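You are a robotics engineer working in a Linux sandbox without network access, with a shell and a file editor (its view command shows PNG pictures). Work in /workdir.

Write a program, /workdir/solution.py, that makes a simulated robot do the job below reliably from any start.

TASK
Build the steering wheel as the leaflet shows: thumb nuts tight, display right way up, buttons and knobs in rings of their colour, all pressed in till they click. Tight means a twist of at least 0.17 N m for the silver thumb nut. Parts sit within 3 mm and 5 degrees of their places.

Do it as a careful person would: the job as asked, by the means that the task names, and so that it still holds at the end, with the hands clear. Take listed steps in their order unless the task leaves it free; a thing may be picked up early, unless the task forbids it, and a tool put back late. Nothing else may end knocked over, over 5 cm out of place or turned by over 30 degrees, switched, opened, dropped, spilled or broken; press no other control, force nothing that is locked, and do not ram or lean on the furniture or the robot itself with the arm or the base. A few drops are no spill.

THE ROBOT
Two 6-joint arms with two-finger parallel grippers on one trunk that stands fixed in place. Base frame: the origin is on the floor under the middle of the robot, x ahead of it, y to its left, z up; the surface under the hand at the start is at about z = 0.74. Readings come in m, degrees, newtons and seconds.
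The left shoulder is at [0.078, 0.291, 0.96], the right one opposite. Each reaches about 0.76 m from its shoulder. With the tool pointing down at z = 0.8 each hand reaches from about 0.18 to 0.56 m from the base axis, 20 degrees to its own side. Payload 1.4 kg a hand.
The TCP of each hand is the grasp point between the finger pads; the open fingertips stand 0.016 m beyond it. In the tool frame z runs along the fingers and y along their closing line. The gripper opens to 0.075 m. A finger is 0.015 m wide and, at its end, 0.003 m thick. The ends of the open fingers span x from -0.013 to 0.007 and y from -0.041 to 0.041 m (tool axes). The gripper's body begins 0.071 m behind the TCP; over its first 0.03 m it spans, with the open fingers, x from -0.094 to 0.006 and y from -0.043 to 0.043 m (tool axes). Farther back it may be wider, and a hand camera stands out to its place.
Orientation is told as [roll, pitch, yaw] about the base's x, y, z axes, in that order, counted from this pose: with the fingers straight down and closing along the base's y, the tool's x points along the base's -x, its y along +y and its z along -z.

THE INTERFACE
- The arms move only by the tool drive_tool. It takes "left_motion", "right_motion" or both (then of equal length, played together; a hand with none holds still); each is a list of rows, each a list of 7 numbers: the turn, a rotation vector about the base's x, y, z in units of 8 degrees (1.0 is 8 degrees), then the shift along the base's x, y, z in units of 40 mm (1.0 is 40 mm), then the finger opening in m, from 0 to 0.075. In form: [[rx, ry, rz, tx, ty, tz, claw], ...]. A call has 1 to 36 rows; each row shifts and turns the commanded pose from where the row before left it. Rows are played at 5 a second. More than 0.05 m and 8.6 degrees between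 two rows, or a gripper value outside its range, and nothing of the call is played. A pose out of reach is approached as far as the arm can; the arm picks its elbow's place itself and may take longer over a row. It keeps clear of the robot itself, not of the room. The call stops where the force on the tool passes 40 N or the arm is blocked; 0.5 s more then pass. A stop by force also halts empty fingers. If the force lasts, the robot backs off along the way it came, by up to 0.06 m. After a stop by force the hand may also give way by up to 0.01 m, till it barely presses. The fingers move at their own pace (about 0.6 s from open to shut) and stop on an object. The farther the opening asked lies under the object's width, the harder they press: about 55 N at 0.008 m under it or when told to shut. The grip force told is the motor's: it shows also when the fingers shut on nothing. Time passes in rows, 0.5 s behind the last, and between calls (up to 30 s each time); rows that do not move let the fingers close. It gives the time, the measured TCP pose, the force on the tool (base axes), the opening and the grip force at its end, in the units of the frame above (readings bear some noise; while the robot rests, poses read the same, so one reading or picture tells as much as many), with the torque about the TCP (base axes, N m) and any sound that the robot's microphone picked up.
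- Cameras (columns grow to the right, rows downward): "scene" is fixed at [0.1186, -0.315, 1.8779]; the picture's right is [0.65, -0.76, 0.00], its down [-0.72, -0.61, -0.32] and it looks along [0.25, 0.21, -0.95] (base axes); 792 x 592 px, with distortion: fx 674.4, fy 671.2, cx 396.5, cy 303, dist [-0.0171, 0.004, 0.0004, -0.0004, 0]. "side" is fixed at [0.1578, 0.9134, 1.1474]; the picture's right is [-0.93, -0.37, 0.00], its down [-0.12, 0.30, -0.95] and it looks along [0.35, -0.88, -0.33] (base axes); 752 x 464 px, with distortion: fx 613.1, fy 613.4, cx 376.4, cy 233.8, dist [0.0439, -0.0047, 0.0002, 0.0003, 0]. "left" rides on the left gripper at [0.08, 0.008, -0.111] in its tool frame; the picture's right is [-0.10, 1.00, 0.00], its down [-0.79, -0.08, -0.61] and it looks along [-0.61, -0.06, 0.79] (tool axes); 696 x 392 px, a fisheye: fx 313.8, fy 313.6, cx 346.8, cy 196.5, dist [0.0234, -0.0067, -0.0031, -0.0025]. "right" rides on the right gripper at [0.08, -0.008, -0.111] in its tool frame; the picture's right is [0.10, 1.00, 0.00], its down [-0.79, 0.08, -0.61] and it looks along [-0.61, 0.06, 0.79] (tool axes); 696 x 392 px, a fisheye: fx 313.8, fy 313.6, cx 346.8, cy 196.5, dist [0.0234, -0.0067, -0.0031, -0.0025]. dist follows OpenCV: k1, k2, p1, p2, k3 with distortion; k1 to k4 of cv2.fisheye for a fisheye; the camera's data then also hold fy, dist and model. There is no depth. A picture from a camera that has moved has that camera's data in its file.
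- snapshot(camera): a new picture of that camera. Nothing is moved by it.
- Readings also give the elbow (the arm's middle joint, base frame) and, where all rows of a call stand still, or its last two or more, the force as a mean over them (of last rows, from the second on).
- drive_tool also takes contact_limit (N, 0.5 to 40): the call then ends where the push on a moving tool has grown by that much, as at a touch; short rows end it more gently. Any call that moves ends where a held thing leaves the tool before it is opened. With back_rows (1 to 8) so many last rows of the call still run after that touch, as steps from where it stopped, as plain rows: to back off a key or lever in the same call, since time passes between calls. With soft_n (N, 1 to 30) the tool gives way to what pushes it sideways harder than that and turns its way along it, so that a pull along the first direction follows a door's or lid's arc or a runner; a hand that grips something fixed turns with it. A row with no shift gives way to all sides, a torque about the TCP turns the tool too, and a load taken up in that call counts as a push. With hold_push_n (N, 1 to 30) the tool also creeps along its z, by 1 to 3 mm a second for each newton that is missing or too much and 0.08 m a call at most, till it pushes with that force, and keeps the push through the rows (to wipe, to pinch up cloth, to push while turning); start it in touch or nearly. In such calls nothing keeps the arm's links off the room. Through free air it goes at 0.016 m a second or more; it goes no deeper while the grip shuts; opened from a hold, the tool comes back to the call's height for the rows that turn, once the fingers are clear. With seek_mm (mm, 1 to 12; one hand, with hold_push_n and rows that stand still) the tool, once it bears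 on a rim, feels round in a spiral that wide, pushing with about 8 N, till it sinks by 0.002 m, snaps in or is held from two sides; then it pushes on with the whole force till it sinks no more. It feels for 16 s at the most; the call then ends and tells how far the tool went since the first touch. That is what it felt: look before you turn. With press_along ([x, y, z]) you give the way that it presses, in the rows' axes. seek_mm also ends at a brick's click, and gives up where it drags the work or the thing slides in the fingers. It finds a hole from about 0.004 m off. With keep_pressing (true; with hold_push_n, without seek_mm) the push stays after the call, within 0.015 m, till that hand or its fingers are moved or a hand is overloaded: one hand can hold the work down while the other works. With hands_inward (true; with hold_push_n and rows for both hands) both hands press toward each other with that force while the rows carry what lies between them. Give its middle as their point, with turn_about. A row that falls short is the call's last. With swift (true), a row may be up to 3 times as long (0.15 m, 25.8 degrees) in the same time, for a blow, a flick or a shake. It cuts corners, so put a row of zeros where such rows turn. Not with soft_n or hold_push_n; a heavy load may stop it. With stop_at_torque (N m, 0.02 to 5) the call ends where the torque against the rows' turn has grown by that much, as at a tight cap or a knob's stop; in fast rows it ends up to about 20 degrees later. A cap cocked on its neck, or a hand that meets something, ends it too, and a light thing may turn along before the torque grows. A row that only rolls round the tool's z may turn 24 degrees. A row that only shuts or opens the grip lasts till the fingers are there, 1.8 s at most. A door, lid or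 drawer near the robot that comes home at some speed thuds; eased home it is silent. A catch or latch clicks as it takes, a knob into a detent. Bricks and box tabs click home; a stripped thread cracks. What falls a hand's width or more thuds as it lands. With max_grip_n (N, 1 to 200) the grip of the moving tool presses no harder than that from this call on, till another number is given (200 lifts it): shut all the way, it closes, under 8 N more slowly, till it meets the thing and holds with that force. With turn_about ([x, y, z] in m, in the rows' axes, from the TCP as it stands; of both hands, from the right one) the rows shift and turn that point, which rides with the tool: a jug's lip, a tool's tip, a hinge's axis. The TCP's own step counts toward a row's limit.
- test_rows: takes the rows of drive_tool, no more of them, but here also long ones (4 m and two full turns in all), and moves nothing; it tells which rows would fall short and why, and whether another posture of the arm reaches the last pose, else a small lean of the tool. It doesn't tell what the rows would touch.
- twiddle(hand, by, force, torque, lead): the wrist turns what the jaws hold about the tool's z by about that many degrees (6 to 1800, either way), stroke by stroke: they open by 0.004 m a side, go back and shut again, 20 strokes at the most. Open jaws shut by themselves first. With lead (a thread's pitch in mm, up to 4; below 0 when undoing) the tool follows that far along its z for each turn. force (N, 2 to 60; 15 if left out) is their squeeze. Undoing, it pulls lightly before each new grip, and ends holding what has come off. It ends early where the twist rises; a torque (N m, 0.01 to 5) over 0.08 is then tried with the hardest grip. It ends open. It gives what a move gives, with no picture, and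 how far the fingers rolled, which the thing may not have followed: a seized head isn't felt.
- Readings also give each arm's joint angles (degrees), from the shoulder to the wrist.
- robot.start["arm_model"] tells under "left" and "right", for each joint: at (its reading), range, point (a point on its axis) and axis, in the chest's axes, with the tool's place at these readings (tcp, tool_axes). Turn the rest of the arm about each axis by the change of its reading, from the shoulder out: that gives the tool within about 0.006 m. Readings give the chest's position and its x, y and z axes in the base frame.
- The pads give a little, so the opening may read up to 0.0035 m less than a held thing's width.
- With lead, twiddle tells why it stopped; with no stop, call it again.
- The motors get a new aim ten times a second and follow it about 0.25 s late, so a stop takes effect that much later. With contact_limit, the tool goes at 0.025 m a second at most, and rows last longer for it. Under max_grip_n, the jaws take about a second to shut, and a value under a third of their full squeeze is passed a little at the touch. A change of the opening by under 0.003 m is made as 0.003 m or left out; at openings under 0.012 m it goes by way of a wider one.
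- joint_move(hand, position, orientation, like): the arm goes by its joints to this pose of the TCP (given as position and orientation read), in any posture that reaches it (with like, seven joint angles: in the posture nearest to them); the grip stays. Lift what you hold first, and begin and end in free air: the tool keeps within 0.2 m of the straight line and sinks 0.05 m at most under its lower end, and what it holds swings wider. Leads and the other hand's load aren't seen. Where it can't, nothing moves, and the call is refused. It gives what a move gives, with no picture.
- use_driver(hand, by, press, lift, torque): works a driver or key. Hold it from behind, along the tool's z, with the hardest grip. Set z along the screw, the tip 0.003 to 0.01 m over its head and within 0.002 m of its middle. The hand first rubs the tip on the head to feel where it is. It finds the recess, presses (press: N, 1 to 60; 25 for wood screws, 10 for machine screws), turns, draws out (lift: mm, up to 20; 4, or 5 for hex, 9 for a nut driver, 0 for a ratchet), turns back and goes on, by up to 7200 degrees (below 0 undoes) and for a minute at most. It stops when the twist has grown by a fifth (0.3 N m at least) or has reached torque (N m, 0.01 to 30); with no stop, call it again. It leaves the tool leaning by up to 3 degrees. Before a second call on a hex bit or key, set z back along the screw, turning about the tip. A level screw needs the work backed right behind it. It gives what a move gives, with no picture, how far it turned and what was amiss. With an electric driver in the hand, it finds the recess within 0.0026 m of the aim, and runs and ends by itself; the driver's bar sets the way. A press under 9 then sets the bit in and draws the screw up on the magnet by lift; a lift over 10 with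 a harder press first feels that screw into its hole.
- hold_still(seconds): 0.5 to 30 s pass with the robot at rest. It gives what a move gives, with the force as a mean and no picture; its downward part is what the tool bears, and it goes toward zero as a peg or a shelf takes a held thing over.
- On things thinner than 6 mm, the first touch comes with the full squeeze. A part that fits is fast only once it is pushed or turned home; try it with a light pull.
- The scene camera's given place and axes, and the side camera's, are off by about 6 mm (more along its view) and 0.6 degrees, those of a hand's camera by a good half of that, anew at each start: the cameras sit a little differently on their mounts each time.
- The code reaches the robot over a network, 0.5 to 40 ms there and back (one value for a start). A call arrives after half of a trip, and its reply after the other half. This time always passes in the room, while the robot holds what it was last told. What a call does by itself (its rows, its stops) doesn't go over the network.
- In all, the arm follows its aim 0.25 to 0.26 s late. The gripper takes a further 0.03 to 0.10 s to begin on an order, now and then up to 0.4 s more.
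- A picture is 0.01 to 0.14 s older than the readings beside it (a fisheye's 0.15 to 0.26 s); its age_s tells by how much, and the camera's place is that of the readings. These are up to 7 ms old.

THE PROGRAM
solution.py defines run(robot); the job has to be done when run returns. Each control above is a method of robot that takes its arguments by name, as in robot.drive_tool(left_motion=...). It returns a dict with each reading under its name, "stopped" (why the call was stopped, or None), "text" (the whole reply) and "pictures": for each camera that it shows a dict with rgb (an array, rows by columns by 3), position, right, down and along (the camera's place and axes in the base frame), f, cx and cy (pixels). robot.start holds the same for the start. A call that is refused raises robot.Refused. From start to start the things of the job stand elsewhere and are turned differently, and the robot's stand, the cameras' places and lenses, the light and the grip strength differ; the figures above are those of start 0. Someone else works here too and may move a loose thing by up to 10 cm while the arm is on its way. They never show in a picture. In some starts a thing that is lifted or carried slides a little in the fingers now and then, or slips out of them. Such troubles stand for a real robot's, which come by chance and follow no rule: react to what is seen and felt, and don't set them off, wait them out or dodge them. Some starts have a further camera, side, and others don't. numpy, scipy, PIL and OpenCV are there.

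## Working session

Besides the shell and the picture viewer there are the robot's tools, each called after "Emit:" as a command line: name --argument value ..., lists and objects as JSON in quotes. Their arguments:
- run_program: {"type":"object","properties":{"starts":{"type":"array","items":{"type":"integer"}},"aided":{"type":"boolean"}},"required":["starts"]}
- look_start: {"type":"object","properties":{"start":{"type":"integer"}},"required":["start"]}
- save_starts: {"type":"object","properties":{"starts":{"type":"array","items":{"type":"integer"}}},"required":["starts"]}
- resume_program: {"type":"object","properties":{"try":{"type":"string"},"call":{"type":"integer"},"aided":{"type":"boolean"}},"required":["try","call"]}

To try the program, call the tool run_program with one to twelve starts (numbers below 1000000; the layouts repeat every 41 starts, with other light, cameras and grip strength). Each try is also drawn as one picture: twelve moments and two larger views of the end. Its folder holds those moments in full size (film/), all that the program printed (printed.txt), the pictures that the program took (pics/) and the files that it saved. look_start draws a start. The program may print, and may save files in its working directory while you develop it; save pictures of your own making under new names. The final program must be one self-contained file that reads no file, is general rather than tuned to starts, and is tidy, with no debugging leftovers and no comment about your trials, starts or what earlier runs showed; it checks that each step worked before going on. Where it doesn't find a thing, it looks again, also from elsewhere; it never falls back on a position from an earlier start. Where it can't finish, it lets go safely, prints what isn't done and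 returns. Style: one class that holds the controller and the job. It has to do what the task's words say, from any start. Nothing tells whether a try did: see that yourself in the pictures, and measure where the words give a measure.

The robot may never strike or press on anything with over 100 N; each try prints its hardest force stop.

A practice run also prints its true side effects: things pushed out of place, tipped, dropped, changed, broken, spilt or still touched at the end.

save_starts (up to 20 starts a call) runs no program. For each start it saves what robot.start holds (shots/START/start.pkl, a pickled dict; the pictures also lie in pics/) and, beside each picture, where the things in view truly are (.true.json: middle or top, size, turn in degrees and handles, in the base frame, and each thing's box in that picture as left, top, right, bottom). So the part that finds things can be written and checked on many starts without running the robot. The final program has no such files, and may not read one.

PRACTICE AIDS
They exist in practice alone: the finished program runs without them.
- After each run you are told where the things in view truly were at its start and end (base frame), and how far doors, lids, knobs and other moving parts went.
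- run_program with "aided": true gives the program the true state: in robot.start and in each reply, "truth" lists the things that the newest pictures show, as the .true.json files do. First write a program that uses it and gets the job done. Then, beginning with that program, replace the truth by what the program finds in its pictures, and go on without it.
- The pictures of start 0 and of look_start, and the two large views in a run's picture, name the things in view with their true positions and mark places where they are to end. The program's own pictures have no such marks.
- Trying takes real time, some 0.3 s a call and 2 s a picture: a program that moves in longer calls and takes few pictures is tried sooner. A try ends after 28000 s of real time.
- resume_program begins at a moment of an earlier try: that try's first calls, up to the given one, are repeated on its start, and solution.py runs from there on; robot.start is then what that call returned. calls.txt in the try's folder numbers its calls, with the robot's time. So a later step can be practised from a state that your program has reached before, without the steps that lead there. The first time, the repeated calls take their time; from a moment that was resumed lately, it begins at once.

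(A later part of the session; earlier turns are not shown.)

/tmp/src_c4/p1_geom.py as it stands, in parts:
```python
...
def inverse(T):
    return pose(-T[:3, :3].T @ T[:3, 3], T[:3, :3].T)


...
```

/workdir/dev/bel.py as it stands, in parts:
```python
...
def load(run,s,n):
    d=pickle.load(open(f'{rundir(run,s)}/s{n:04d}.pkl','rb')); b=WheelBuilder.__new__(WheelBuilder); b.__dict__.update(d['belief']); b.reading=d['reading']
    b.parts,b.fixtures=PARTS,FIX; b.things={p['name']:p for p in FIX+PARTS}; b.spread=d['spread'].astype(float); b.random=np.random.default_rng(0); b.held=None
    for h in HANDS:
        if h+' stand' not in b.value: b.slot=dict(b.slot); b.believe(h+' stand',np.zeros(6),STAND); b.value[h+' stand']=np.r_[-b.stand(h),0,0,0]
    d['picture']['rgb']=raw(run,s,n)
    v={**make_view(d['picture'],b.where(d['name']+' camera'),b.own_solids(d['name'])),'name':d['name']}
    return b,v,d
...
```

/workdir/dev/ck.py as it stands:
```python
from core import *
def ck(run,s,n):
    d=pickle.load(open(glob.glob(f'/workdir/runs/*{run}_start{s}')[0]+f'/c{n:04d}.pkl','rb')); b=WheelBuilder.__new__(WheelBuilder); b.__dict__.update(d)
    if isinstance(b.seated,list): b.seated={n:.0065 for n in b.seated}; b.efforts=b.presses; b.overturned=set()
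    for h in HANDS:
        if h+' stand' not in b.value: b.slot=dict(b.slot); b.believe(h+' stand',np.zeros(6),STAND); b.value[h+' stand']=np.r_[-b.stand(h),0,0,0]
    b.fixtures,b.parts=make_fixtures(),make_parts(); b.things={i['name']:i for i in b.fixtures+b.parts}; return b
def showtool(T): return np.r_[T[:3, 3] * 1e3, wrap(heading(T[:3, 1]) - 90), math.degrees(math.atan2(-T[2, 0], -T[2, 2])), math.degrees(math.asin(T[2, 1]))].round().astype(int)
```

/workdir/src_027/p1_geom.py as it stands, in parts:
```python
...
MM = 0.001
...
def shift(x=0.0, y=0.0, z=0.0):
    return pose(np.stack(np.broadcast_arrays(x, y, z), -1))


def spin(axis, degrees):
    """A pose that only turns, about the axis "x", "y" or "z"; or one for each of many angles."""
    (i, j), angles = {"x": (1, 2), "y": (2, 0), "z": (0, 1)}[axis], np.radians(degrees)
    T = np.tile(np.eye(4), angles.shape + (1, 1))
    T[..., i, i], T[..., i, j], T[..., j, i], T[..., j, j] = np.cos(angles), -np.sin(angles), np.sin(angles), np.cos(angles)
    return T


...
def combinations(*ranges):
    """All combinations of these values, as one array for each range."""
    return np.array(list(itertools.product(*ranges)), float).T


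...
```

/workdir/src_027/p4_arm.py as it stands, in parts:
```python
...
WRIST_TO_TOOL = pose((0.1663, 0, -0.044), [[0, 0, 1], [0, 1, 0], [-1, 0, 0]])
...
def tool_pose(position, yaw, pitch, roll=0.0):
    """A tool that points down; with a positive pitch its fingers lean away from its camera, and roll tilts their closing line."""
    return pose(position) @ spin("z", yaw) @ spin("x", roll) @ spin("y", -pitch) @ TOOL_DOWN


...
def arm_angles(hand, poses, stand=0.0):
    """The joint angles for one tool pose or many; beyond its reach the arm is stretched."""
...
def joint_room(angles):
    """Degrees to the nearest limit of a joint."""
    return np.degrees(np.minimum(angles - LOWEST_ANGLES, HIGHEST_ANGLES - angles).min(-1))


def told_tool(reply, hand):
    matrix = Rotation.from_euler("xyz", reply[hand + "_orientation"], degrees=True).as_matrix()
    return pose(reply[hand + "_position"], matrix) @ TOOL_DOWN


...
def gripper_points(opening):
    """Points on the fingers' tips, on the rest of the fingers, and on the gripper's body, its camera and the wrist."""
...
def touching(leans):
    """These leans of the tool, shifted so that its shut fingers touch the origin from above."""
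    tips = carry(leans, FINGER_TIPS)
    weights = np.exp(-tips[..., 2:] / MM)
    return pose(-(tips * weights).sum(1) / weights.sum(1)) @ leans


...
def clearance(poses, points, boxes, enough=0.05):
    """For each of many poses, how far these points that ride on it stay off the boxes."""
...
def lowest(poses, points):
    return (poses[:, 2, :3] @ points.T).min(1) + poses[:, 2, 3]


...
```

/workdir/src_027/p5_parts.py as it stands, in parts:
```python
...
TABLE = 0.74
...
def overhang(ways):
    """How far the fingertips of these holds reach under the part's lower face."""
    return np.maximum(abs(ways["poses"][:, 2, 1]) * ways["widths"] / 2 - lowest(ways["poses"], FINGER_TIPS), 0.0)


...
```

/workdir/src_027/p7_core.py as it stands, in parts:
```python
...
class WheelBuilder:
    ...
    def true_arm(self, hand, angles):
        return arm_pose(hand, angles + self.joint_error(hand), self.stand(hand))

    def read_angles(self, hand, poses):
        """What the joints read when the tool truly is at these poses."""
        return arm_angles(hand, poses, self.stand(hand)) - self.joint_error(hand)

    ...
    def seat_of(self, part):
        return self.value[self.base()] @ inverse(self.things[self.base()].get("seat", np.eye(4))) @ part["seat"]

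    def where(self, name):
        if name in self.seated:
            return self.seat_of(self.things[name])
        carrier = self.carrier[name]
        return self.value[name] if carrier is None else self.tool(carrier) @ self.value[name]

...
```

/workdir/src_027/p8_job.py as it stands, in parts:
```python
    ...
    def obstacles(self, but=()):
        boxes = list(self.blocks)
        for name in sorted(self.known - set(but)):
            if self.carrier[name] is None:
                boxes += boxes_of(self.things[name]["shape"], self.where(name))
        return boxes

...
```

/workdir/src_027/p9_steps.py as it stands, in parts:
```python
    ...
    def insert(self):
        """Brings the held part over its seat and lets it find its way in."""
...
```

```bash
cd /workdir; for d in runs/02[1-7]_start*; do awk -v d=$d '/==== display/{f=1} /==== (left|right) grip  /{f=0} /==== (left|right) grip t/{f=0} f&&/plan_load|plan ->|TROUBLE/{last=$0; if($0~/plan ->/){p=$0} else if ($0~/plan_load/) {print d, p; print "    ", $0} else print "    ", $0}' $d/log.txt 2>/dev/null; done | sed 's/  */ /g; s/runs.//; s/\[ /[/g' | grep -v "^027_start43" | cut -c1-150 | grep -v "place \[4[07].* 234" | head -90
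```

```text
021_start41 [792] plan -> right cost 0.59 tool [519 -419 774 81 24 -4] rel pitch 24 w45.8 seat
 [801] plan_load -> sqTrue w44.2 seat
021_start43 [1264] plan -> right cost 2.91 tool [640 -395 770 48 49 4] rel pitch 49 w59.2 ROUGH -24 4
 [1273] plan_load -> sqTrue w43.3 place [508 -306 748 180 0] tool [500 -307 765 -1 50 1]
021_start43 [1283] plan -> right cost 1.76 tool [500 -301 769 -8 48 -18] rel pitch 50 w47.8 seat
 [1292] plan_load -> sqTrue w46.0 seat
 [1316] TROUBLE in advance the display did not click
 [1328] TROUBLE in advance the display did not click
 [1340] TROUBLE in advance the display did not click
 [1352] TROUBLE in advance the display did not click
 [1124] TROUBLE in approach the display does not show under the fingers
021_start44 [1129] plan -> right cost 2.63 tool [621 -499 766 -102 0 20] rel pitch 3 w45.6 ROUGH 5 -3
 [1138] plan_load -> sqTrue w43.5 seat
 [1139] TROUBLE in travel the arm was stopped on its way
021_start44 [1129] plan -> right cost 2.63 tool [621 -499 766 -102 0 20] rel pitch 3 w45.6 ROUGH 5 -3
 [1140] plan_load -> sqTrue w43.5 place [292 -576 748 120 0] tool [292 -578 768 -58 0 -1]
021_start44 [1150] plan -> right cost 0.09 tool [294 -573 769 -60 12 0] rel pitch 12 w44.0 seat
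 [1159] plan_load -> sqTrue w43.1 seat
 [896] TROUBLE in pick the fingers did not shut on the display
021_start68 [903] plan -> right cost 5.55 tool [756 -248 766 -30 49 20] rel pitch 52 w46.9 ROUGH 5 20
 [912] plan_load -> sqFalse w45.9 place [364 162 748 -100 0] tool [363 128 766 86 49 21]
021_start68 [923] plan -> left cost 0.35 tool [362 166 768 -99 36 0] rel pitch 36 w44.0 seat
 [932] plan_load -> sqTrue w43.1 seat
 [1448] TROUBLE in pick the fingers met something beside the display
 [1461] TROUBLE in pick the fingers did not shut on the display
 [1472] TROUBLE in pick the fingers met something beside the display
 [1481] TROUBLE in approach the display does not show under the fingers
023_start43 [1053] plan -> right cost 3.03 tool [641 -396 769 42 49 4] rel pitch 49 w63.8 ROUGH -30 4
 [1065] plan_load -> sqTrue w43.3 place [364 234 748 -120 0] tool [360 228 766 60 51 0]
023_start43 [1077] plan -> right cost 2.02 tool [361 236 766 52 48 -20] rel pitch 51 w47.8 seat
 [1086] plan_load -> sqTrue w46.7 seat
023_start44 [793] plan -> right cost 1.29 tool [611 -477 767 -76 40 0] rel pitch 40 w44.0 seat
 [805] plan_load -> sqTrue w43.3 seat
023_start50 [899] plan -> right cost 1.40 tool [742 -359 769 21 52 -12] rel pitch 53 w46.4 seat
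 [911] plan_load -> sqTrue w44.9 seat
023_start65 [891] plan -> right cost 0.95 tool [527 -463 772 83 24 -4] rel pitch 24 w45.8 seat
 [900] plan_load -> sqTrue w44.6 seat
023_start67 [994] plan -> right cost 3.47 tool [683 -321 772 -54 44 8] rel pitch 45 w56.8 ROUGH -28 8
 [1006] plan_load -> sqTrue w44.5 place [436 -198 748 -40 0] tool [430 -197 773 -31 45 9]
023_start67 [1019] plan -> left cost 1.36 tool [430 -197 769 -32 48 14] rel pitch 50 w47.5 seat
 [1031] plan_load -> sqTrue w44.8 place [382 -162 748 -60 0] tool [378 -160 769 -54 48 12]
023_start67 [1043] plan -> left cost 1.36 tool [378 -164 769 -51 48 14] rel pitch 50 w47.5 seat
 [1052] plan_load -> sqTrue w46.1 seat
 [794] TROUBLE in pick the fingers did not shut on the display
023_start68 [820] plan -> right cost 2.93 tool [723 -263 763 -30 44 16] rel pitch 43 w45.0 ROUGH 3 -7
 [832] plan_load -> sqTrue w43.4 place [364 18 748 -100 0] tool [364 14 767 81 44 -2]
023_start68 [843] plan -> left cost 2.59 tool [375 11 764 -102 0 -8] rel pitch 15 w46.2 ROUGH 2 15
 [852] plan_load -> sqTrue w46.2 place [436 450 748 20 0] tool [437 449 765 18 0 14]
023_start68 [862] plan -> left cost 0.39 tool [441 448 769 20 28 6] rel pitch 29 w45.2 seat
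 [871] plan_load -> sqTrue w44.0 seat
023_start80 [1033] plan -> right cost 3.46 tool [702 -341 771 -42 44 8] rel pitch 45 w55.7 ROUGH -27 8
 [1045] plan_load -> sqTrue w45.4 place [526 -396 748 -100 0] tool [523 -391 772 -90 46 11]
023_start80 [1055] plan -> right cost 1.71 tool [521 -399 767 73 48 -18] rel pitch 50 w47.8 seat
 [1064] plan_load -> sqTrue w47.0 seat
 [1115] TROUBLE in insert the display does not go in
023_start80 [1055] plan -> right cost 1.71 tool [521 -399 767 73 48 -18] rel pitch 50 w47.8 seat
 [1116] TROUBLE in plan_load the display is held askew
023_start80 [1126] plan -> right cost 1.72 tool [517 -399 767 70 48 -18] rel pitch 50 w47.8 seat
 [1135] plan_load -> sqTrue w47.0 seat
 [1189] TROUBLE in insert the display does not go in
023_start80 [1126] plan -> right cost 1.72 tool [517 -399 767 70 48 -18] rel pitch 50 w47.8 seat
 [1190] TROUBLE in plan_load the display is held askew
023_start80 [1200] plan -> right cost 1.72 tool [514 -401 767 68 48 -18] rel pitch 50 w47.8 seat
 [1209] plan_load -> sqTrue w47.2 seat
 [1264] TROUBLE in insert the display does not go in
023_start80 [1200] plan -> right cost 1.72 tool [514 -401 767 68 48 -18] rel pitch 50 w47.8 seat
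 [1265] plan_load -> sqTrue w47.2 place [508 -270 748 180 0] tool [503 -266 766 -6 51 -20]
023_start81 [1012] plan -> right cost 3.62 tool [681 -448 769 -60 49 4] rel pitch 49 w61.8 ROUGH -31 4
 [1024] plan_load -> sqTrue w44.1 place [490 -576 748 -120 0] tool [494 -569 770 -116 51 5]
023_start81 [1037] plan -> right cost 1.11 tool [484 -582 769 53 48 -12] rel pitch 49 w46.9 seat
 [1046] plan_load -> sqTrue w45.8 seat
027_start10 [1214] plan -> right cost 1.16 tool [586 -364 774 89 36 -10] rel pitch 37 w46.7 seat
 [1223] plan_load -> sqTrue w45.8 seat
027_start14 [1018] plan -> right cost 2.73 tool [679 -500 762 18 49 -4] rel pitch 49 w50.4 ROUGH 13 -4
 [1030] plan_load -> sqTrue w43.8 place [328 -540 748 0 0] tool [323 -540 762 0 50 4]
027_start14 [1041] plan -> right cost 2.45 tool [333 -551 765 -6 0 20] rel pitch 4 w46.0 ROUGH 8 -3
 [1050] plan_load -> sqTrue w43.5 place [400 -630 748 60 0] tool [398 -631 767 59 1 0]
027_start14 [1062] plan -> right cost 0.30 tool [408 -626 767 -120 32 0] rel pitch 32 w44.0 seat
 [1071] plan_load -> sqTrue w43.2 seat
027_start3 [878] plan -> right cost 0.56 tool [640 -484 766 -76 48 0] rel pitch 48 w44.0 seat
 [890] plan_load -> sqTrue w43.3 seat
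027_start41 [947] plan -> right cost 0.64 tool [530 -416 773 82 24 -6] rel pitch 25 w46.2 seat
 [956] plan_load -> sqTrue w44.7 seat
027_start42 [836] plan -> right cost 0.46 tool [243 -698 769 -125 -12 0] rel pitch 12 w44.0 seat
 [845] plan_load -> sqTrue w43.2 seat
027_start49 [759] plan -> right cost 0.54 tool [480 -467 770 90 4 0] rel pitch 4 w44.0 seat
 [768] plan_load -> sqTrue w43.2 seat
027_start5 [933] plan -> right cost 1.60 tool [573 -426 770 -76 36 0] rel pitch 36 w44.0 relay
 [945] plan_load -> sqTrue w43.2 place [418 -558 748 -120 0] tool [421 -553 767 -120 36 0]
027_start5 [957] plan -> right cost 0.54 tool [416 -560 768 52 32 -4] rel pitch 32 w45.8 seat
```

```bash
cd /workdir; dev/L 023 80 1064 1084 200 | grep -v "see . wheel" | cut -c1-175; echo; dev/L 023 43 1086 1106 200 | grep -v "see . wheel" | cut -c1-175; dev/M 023 80 1064 1070 1075 1078 43:1092 43:1097 cols=3 w=520 2>&1 | tail -1
```

```text
[1064] see r display ok 0.73/0.76 n301 [-1.2 -2.1 0.1 -0.1 1.2 0.] sd [1.1 1.5 1.5 2.8 1.7 1.7] | true [517 -404 782] y-101 t1 bel-true [9. 11.3 1.] y-100 t1
[1064] plan_load -> sqTrue w47.0 seat
[1065] d r n17 t2333 [639 -38 874 84 48 -19] e46 F [-2.3 -0.4 -0.8] tz 0.02 w47.0 g54 
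[1067] see r display ok 0.73/0.75 n301 [0. -0.2 -0.1 0.1 -0.1 -0.1] sd [0.3 0.7 0.4 0.4 0.4 0.3] | true [642 -49 857] y-90 t1 bel-true [-0.6 18.4 1.6] y-88 t0
[1067] look_at_work -> (([-7.1, -0.7, 51.4]), 'tilt 0.7')
[1068] d r n7 t2336 [642 -35 853 83 49 -19] e47 {'contact_limit': 15} F [0.2 -0.3 0.9] tz 0.04 w47.0 g55 
[1070] see r display ok 0.75/0.77 n301 [0. 0. -0. 0.1 0.1 -0.1] sd [0.2 0.6 0.3 0.4 0.3 0.3] | true [647 -49 838] y-91 t0 bel-true [-1.5 18.6 0.5] y-89 t0
[1070] look_at_work -> (([-1.5, -1.3, 32.5]), 'tilt 0.3')
[1071] d r n6 t2340 [642 -36 837 83 49 -19] e49 {'contact_limit': 15} F [-2.2 -0.6 0.] tz 0.03 w47.0 g55 
[1073] see r display ok 0.72/0.73 n301 [-0. 0.2 -0. 0.1 0. -0.1] sd [0.2 0.5 0.3 0.4 0.3 0.3] | true [647 -50 822] y-91 t0 bel-true [-1.2 19. 0.6] y-89 t1
[1073] look_at_work -> (([-1.7, -1.9, 16.3]), 'tilt 0.6')
[1074] d r n6 t2343 [641 -36 830 83 49 -19] e50 {'contact_limit': 15} F [1.5 1.2 -0.7] tz 0.02 w47.0 g54 
[1075] d r n6 t2345 [645 -34 828 83 50 -20] e51 {'hold_push_n': 3} F [-0.5 -0.1 2.2] tz -0.02 w46.9 g54 
[1077] see r display ok 0.70/0.71 n301 [-0.1 0.1 -0. -0.2 0.1 -0.3] sd [0.2 0.5 0.3 0.4 0.3 0.3] | true [652 -49 814] y-91 t1 bel-true [-2.2 19.7 -0.9] y-89 t1
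[1077] look_at_work -> (([3.3, -0. , 8.5]), 'tilt 1.3')
[1077] height_over_seat -> 7.6
[1078] d r n2 t2364 [644 -40 826 88 55 -25] e58 {'hold_push_n': 8, 'seek_mm': 5} F [1.8 0.7 7.7] tz -0.1 w46.7 g54 {'went since the first tou': [-0.0014, -0.0031, 0.0005]}
[1079] see r display ok WIDE 0.33/0.62 n301 [-0.2 -1.3 0.1 -3.1 1.1 -2.4] sd [1.8 4. 3.6 8.2 2.7 4.4] | true [653 -50 816] y-85 t7 bel-true [-4. 15.6 -3.7] y-84 t6
[1079] look_at_work -> (([4. , -1.9, 9.9]), 'tilt 6.6')
[1079] height_over_seat -> 7.9
[1080] d r n6 t2366 [643 -45 826 88 53 -25] e58 {'hold_push_n': 2} F [3.7 2.6 5.8] tz 0.05 w46.7 g53 
[1081] d r n9 t2368 [632 -55 839 87 50 -20] e57 F [2. -0.2 -1.7] tz -0.03 w46.7 g54 
[1082] see r display ok WIDE 0.33/0.57 n302 [-0.3 -1.5 0.2 -3.3 1. -2.4] sd [1.6 4. 3.8 8.5 2.7 3.9] | true [637 -69 823] y-88 t2 bel-true [-1.6 18. 2.1] y-87 t2
[1082] look_at_work -> (([-11.5, -21.7, 17.9]), 'tilt 1.9')
[1083] d r n6 t2371 [633 -41 846 85 51 -17] e50 {'contact_limit': 15} F [-4.2 -0.9 0.] tz 0.0 w46.7 g53 

[1086] see r display ok 0.76/0.77 n305 [-1.7 -1.2 1.3 0.5 1. 0.] sd [1.3 1.4 1.5 2.4 2.1 1.7] | true [365 235 779] y-120 t0 bel-true [1.2 2.8 4.2] y-120 t1
[1086] plan_load -> sqTrue w46.7 seat
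[1087] d r n17 t2283 [644 -4 872 82 48 -20] e38 F [0.4 -0.2 0.5] tz -0.05 w46.7 g54 
[1089] see r display ok 0.76/0.77 n305 [-0.1 -0.1 -0. 0.2 0.1 -0.1] sd [0.3 0.7 0.3 0.4 0.4 0.3] | true [645 -4 860] y-91 t1 bel-true [2.7 2.5 1.] y-91 t1
[1089] look_at_work -> (([-4. , -6.9, 54.1]), 'tilt 1.5')
[1090] d r n8 t2287 [645 -3 850 82 48 -21] e43 {'contact_limit': 15} F [-1. -1. -0.2] tz -0.07 w46.7 g54 
[1092] see r display ok 0.76/0.77 n305 [-0. -0. -0.1 0.2 -0. -0.1] sd [0.2 0.5 0.3 0.4 0.3 0.3] | true [647 -1 837] y-91 t0 bel-true [1.8 2. -0.2] y-90 t1
[1092] look_at_work -> (([-2.2, -3.9, 31.8]), 'tilt 0.7')
[1093] d r n6 t2291 [646 -1 835 82 48 -21] e44 {'contact_limit': 15} F [-4.2 -1.3 0.] tz -0.02 w46.7 g54 
[1095] see r display ok 0.74/0.75 n305 [-0. 0.1 -0.1 0.2 0. -0.1] sd [0.2 0.5 0.3 0.4 0.3 0.3] | true [647 1 822] y-90 t0 bel-true [1.9 1.3 0.3] y-90 t0
[1095] look_at_work -> (([-2.4, -1.8, 16.9]), 'tilt 0.4')
[1096] d r n6 t2294 [647 -1 832 83 48 -21] e44 {'contact_limit': 15} F [-3.3 -2. -0.2] tz -0.02 w46.7 g53 
[1097] d r n5 t2296 [648 2 824 83 49 -22] e45 {'hold_push_n': 3} F [-1.2 -0.9 1.8] tz -0.01 w46.4 g53 
[1099] see r display ok 0.63/0.71 n300 [-0.1 0.4 0. -1. 0.1 -0.8] sd [0.2 0.5 0.3 0.4 0.3 0.3] | true [650 5 812] y-90 t0 bel-true [1.6 1.6 -0.7] y-90 t1
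[1099] look_at_work -> (([0.5, 2.9, 6.9]), 'tilt 0.7')
[1099] height_over_seat -> 6.2
[1099] press 
[1100] d r n3 t2299 [648 2 821 83 50 -22] e46 F [-5. -3.7 12.1] tz -0.12 w46.4 g53 
[1101] d r n3 t2300 [647 2 818 83 50 -21] e46 F [-3.1 -5.6 22.5] tz 0.04 w46.4 g52 
[1102] d r n3 t2301 [644 1 813 83 50 -20] e47 F [-8.1 -5.7 25.6] tz -0.1 w46.4 g52 
[1103] d r n3 t2302 [642 1 806 83 50 -20] e47 F [-9.8 -7.8 29.3] tz 0.01 w46.4 g52 
[1104] d r n3 t2303 [641 0 803 82 50 -19] e47 F [-7. -7.1 35.6] tz 0.16 w46.4 g52 
[1105] d r n8 t2305 [648 3 825 83 50 -22] e45 F [-4.8 -2.6 2.2] tz 0.02 w46.4 g52 
[1106] d r n6 t2307 [648 3 825 83 50 -22] e45 {'hold_push_n': 2} F [-3.7 -2.1 2.6] tz 0.0 w46.4 g52 
[1106] release 
AttributeError: 'NoneType' object has no attribute 'shape'
```

```bash
cd /workdir; cat > /tmp/t.py <<'E'
import sys; sys.path.insert(0,'/workdir/dev')
from ck import *
np.set_printoptions(precision=1,suppress=True,linewidth=200)
st=pickle.load(open('/workdir/shots/0/start.pkl','rb'))
print([(j['at'],j['range']) for j in st['arm_model']['left']['joints']] if 'joints' in st['arm_model']['left'] else st['arm_model']['left'])
print(np.degrees(arm_angles('left',told_tool(st,'left'))))
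E
python /tmp/t.py; grep -h "out of reach" runs/02[37]_start*/log.txt | grep -v "robot's body" | sed 's/.*e\([0-9]*\) .*out of/\1 /' | cut -c1-150 | head; grep -h " d [lr] " runs/02[37]_start*/log.txt | sed 's/.*\] e\([0-9]*\) .*/\1/' | sort -n | uniq -c | head -12
```

```text
{'at': [27.29, 9.1, 0.0, 92.12, 78.34, 90.1, 26.65], 'range': [[-148.0, 173.0], [-88.0, 118.0], [0.0, 0.0], [2.0, 175.0], [-88.0, 88.0], [2.0, 178.0], [-118.0, 118.0]], 'point': [[0.06, 0.3, -0.0409], [0.0778, 0.2908, 0.0], [0.0778, 0.2908, 0.0], [0.1149, 0.2717, 0.2607], [0.3388, 0.1561, 0.2719], [0.3744, 0.1378, 0.1982], [0.3396, 0.1558, 0.1626]], 'axis': [[0.0, 0.0, -1.0], [0.4585, 0.8887, 0.0], [0.0, 0.0, 0.0], [0.4585, 0.8887, 0.0], [0.4585, 0.8887, 0.0], [0.8887, -0.4585, 0.0076], [-0.0076, 0.002, 1.0]], 'slides': [False, False, False, False, False, False, False], 'tcp': [0.2966, 0.156, 0.0312], 'tool_axes': [[-0.9999, 0.0113, -0.0076], [0.0113, 0.9999, -0.0019], [0.0076, -0.002, -1.0]]}
[-27.3   9.1   2.1  78.3   0.1 -26.6]
55  reach,': 'row 4 (row 4: joint 4 at its end (1 is at the shoulder); short by 0.003 m and 1.0 degrees)'}
56  reach,': 'row 2 (row 2: joint 4 at its end (1 is at the shoulder); short by 0.014 m and 0.0 degrees)'}
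55  reach,': 'row 9 (row 9: joint 4 at its end (1 is at the shoulder); short by 0.003 m and 1.0 degrees)'}
57  reach,': 'row 22 (row 22: joint 4 at its end (1 is at the shoulder); short by 0.003 m and 1.0 degrees)'}
58  reach,': 'row 3 (row 3: joint 4 at its end (1 is at the shoulder); short by 0.004 m and 1.0 degrees)'}
58  reach,': 'row 2 (row 2: joint 4 at its end (1 is at the shoulder); short by 0.014 m and 0.0 degrees)'}
58  reach,': 'row 2 (row 2: joint 4 at its end (1 is at the shoulder); short by 0.003 m and 1.0 degrees)'}
59  reach,': 'row 6 (row 6: joint 4 at its end (1 is at the shoulder); short by 0.004 m and 1.0 degrees)'}
59  reach,': 'row 2 (row 2: joint 4 at its end (1 is at the shoulder); short by 0.014 m and 0.0 degrees)'}
40  reach,': 'row 1 (row 1: the arm is stretched; short by 0.0 m and 3.0 degrees)'}
      1 16
      1 18
      2 19
      1 26
      2 28
      2 29
      4 31
      8 32
     12 33
     25 34
      6 35
      9 36
```

```bash
cd /workdir; cat > /tmp/t.py <<'E'
import sys; sys.path.insert(0,'/workdir/dev')
from ck import *
np.set_printoptions(precision=2,suppress=True,linewidth=200)
b=ck('027',43,1225); p=b.things['display']; h='left'; boxes=b.obstacles(['display'])
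def fam(roll,skew,width=44,height=16,overlap=4.5):
    x,pitch=combinations((0,10,20,28),range(36,69,4)); n=len(x); roll=np.full(n,float(roll)); yaw=np.zeros(n)
    cos, sin = np.cos(np.radians(roll)), np.sin(np.radians(roll))
    foot = np.minimum((height * cos - width * sin - overlap) / cos, 2.5)
    near, far = np.maximum(foot, 0) * sin - width / 2 * cos, width / 2 * cos + height * sin
    poses = spin("x", roll) @ shift(0, (near + far) / 2 * MM, (width / 2 * sin + foot * cos) * MM) @ touching(tool_pose((0, 0, 0), yaw, pitch))
    return shift(-x*MM) @ spin("z", skew * np.sign(poses[:, 0, 2])) @ poses,(far - near + skew / 8) * MM,x,pitch
import __main__
for roll in (0,6,10,14,18):
  for skew in (0,4,8):
    P,w,x,pitch=fam(roll,skew); W={'poses':P,'widths':w}; P=b.seat_of(p)@shift(z=overhang(W))@P
    room=np.minimum(*(joint_room(b.read_angles(h, shift(z=r)@P)) for r in (0,.015)))
    tips,shanks,body=gripper_points(.054)
    fg=np.minimum(clearance(shift(z=3*MM)@P,tips,boxes,.005),clearance(P,shanks,boxes,.005)); bg=np.minimum(clearance(P,body,boxes,.016),lowest(P,body)-TABLE)
    ok=(fg>.001)&(bg>.003)
    wr=P@inverse(WRIST_TO_TOOL); a=b.read_angles(h,P)
    short=np.linalg.norm(b.true_arm(h,a)[0][:,:3,3]-P[:,:3,3],axis=1)*1e3
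    print(roll,skew,' | '.join('x%d p%d room %.0f s%.0f bg%.0f'%(x[i],pitch[i],room[i],short[i],bg[i]*1e3) for xx in (0,10,20,28) for i in [np.argmax(np.where(ok&(x==xx),room-short,-99))]), 'p48/x28: %.0f'%room[(x==28)&(pitch==48)][0])
E
python /tmp/t.py
```

```text
0 0 x0 p68 room -19 s39 bg6 | x10 p68 room -19 s39 bg14 | x20 p68 room -19 s39 bg14 | x28 p68 room -19 s39 bg14 p48/x28: -19
0 4 x0 p56 room -19 s43 bg16 | x10 p68 room -19 s21 bg14 | x20 p68 room -19 s20 bg14 | x28 p68 room -19 s20 bg14 p48/x28: -19
0 8 x0 p56 room -19 s30 bg16 | x10 p68 room -19 s4 bg12 | x20 p68 room -19 s4 bg14 | x28 p68 room -19 s3 bg14 p48/x28: -19
6 0 x0 p68 room -19 s23 bg6 | x10 p68 room -19 s22 bg14 | x20 p68 room -19 s22 bg15 | x28 p64 room -19 s26 bg16 p48/x28: -19
6 4 x0 p52 room -19 s30 bg16 | x10 p68 room -19 s5 bg14 | x20 p68 room -19 s4 bg15 | x28 p64 room -19 s9 bg16 p48/x28: -19
6 8 x0 p52 room -19 s20 bg16 | x10 p68 room 3 s0 bg12 | x20 p68 room 4 s0 bg16 | x28 p68 room 5 s0 bg16 p48/x28: -19
10 0 x0 p68 room -19 s12 bg6 | x10 p68 room -19 s11 bg15 | x20 p68 room -19 s11 bg15 | x28 p64 room -19 s13 bg16 p48/x28: -19
10 4 x0 p48 room -19 s23 bg16 | x10 p68 room -4 s0 bg14 | x20 p68 room -2 s0 bg15 | x28 p64 room -10 s0 bg16 p48/x28: -19
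10 8 x0 p52 room -19 s7 bg16 | x10 p68 room 12 s0 bg12 | x20 p68 room 13 s0 bg16 | x28 p68 room 14 s0 bg16 p48/x28: -19
14 0 x0 p68 room -19 s1 bg6 | x10 p68 room -19 s0 bg14 | x20 p64 room -19 s2 bg16 | x28 p60 room -19 s3 bg16 p48/x28: -19
14 4 x0 p44 room -19 s15 bg16 | x10 p68 room 9 s0 bg14 | x20 p68 room 10 s0 bg16 | x28 p60 room 3 s0 bg16 p48/x28: -19
14 8 x0 p44 room -19 s8 bg16 | x10 p68 room 19 s0 bg12 | x20 p68 room 20 s0 bg16 | x28 p64 room 18 s0 bg16 p48/x28: -4
18 0 x0 p68 room 2 s0 bg6 | x10 p68 room 3 s0 bg14 | x20 p64 room 2 s0 bg16 | x28 p60 room 1 s0 bg16 p48/x28: -19
18 4 x0 p44 room -19 s2 bg16 | x10 p64 room 14 s0 bg15 | x20 p68 room 17 s0 bg16 | x28 p60 room 14 s0 bg16 p48/x28: 2
18 8 x0 p44 room -7 s0 bg16 | x0 p36 room -19 s10 bg16 | x20 p64 room 24 s0 bg16 | x28 p64 room 24 s0 bg16 p48/x28: 11
```

```bash
cd /workdir; dev/K 027 80 0 211 170 | grep "wheel\|====\|TROUB\|search\|plan" | grep -v "see . wheel" | cut -c1-170 | tail -42; ls runs/027_start80/o*.jpg | tail -22 | xargs -n1 basename | tr -d 'o.jpg' | tr '\n' ' '
```

```text
[0] search ['jig', 'rack', 'tray', 'leaflet']
[3] spot s wheel plate 0.63 p0.66 e0.92 r0 [635 151 762 -96 0] | true [646 154 764] y-96 t0 bel-true [0.3 -4.4 0.] y-96 t0
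[3] search -> ['missing']
[3] ==== spacer aside t8
[3] plan -> right cost 3.07 tool [707 -96 758 10 48 0] rel pitch 48 w58.3 relay
[21] plan -> None
[21] plan_drag -> right tool [684 -110 768 -75 0 40] move [-35. -60.6 0.] from [705 -100 740 175 0] to [670 -160 740 175 0]
[33] ==== spacer aside t76
[33] plan -> right cost 1.75 tool [677 -160 759 40 44 0] rel pitch 44 w63.0 relay
[37] plan -> right cost 2.29 tool [677 -134 759 -6 44 0] rel pitch 44 w55.8 relay
[49] plan_load -> sqTrue w54.9 place [526 -396 740 -160 0] tool [516 -391 758 16 44 0]
[56] ==== wheel plate aside t113
[56] plan -> None
[73] spot l wheel plate 0.61 p0.64 e0.91 r0 [640 157 762 -96 0] | true [646 154 764] y-96 t0 bel-true [4.8 2.1 0.1] y-96 t0
[76] plan -> None
[76] plan_drag -> left tool [643 166 783 -15 30 0] move [-35. 60.6 0.] from [640 156 762 -96 0] to [605 217 762 -96 0]
[89] ==== paddle bar t176
[89] plan -> left cost 0.32 tool [414 334 774 8 24 0] rel pitch 24 w20.0 seat
[93] plan -> left cost 0.32 tool [413 336 773 7 24 0] rel pitch 24 w20.0 seat
[102] plan_load -> sqTrue w19.0 seat
[121] ==== spacer t231
[121] plan -> right cost 0.20 tool [512 -395 760 -33 32 0] rel pitch 32 w61.6 seat
[126] plan -> right cost 0.21 tool [515 -395 760 -37 32 0] rel pitch 32 w61.6 seat
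[135] plan_load -> sqTrue w61.1 seat
[155] ==== wheel plate t297
[155] plan -> left cost 0.42 tool [605 333 774 -6 28 0] rel pitch 28 w29.5 seat
[165] TROUBLE in inspect the wheel plate is not where it was
[166] ==== wheel plate t322
[166] search ['wheel plate']
[173] spot s wheel plate 0.41 p0.51 e0.59 r1 [620 220 740 -93 0] | true [621 216 763] y-96 t9 bel-true [9.8 3.8 -21.] y-93 t0
[173] search -> ['missing']
[173] plan -> left cost 1.43 tool [613 336 757 -3 28 0] rel pitch 28 w29.5 seat
[183] TROUBLE in inspect the wheel plate is not where it was
[184] ==== wheel plate t354
[184] search ['wheel plate']
[209] search -> ['missing', 'wheel plate']
[209] TROUBLE in locate the wheel plate is nowhere to be seen
0165 0168 0170 0172 0173 0175 0178 0180 0183 0186 0188 0190 0191 0193 0195 0197 0200 0202 0203 0205 0207 0209 
```

```bash
cd /workdir; wc -l src/*.py; ls runs | tail -15; cat dev/ed.py
```

```text
    77 src/p1_geom.py
    87 src/p2_prims.py
   178 src/p3_vision.py
   156 src/p4_arm.py
   358 src/p5_parts.py
   149 src/p6_find.py
   391 src/p7_core.py
   294 src/p8_job.py
   427 src/p9_steps.py
  2117 total
026_start79
026_start80
026_start95
027_start10
027_start14
027_start3
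027_start41
027_start42
027_start43
027_start49
027_start5
027_start54
027_start6
027_start7
027_start80
def sub(f,a,b,cnt=1):
    f='/workdir/'+f; s=open(f).read(); assert a in s,(f,a[:60]); open(f,'w').write(s.replace(a,b,cnt))
def between(f,a,b,new):
    f='/workdir/'+f; s=open(f).read(); i=s.index(a); j=s.index(b,i+1) if b else len(s); open(f,'w').write(s[:i]+new+s[j:])
P1,P2,P3,P4,P5,P6,P7,P8,P9=['src/'+n+'.py' for n in 'p1_geom p2_prims p3_vision p4_arm p5_parts p6_find p7_core p8_job p9_steps'.split()]
HOOK='dev/hook.py'
```

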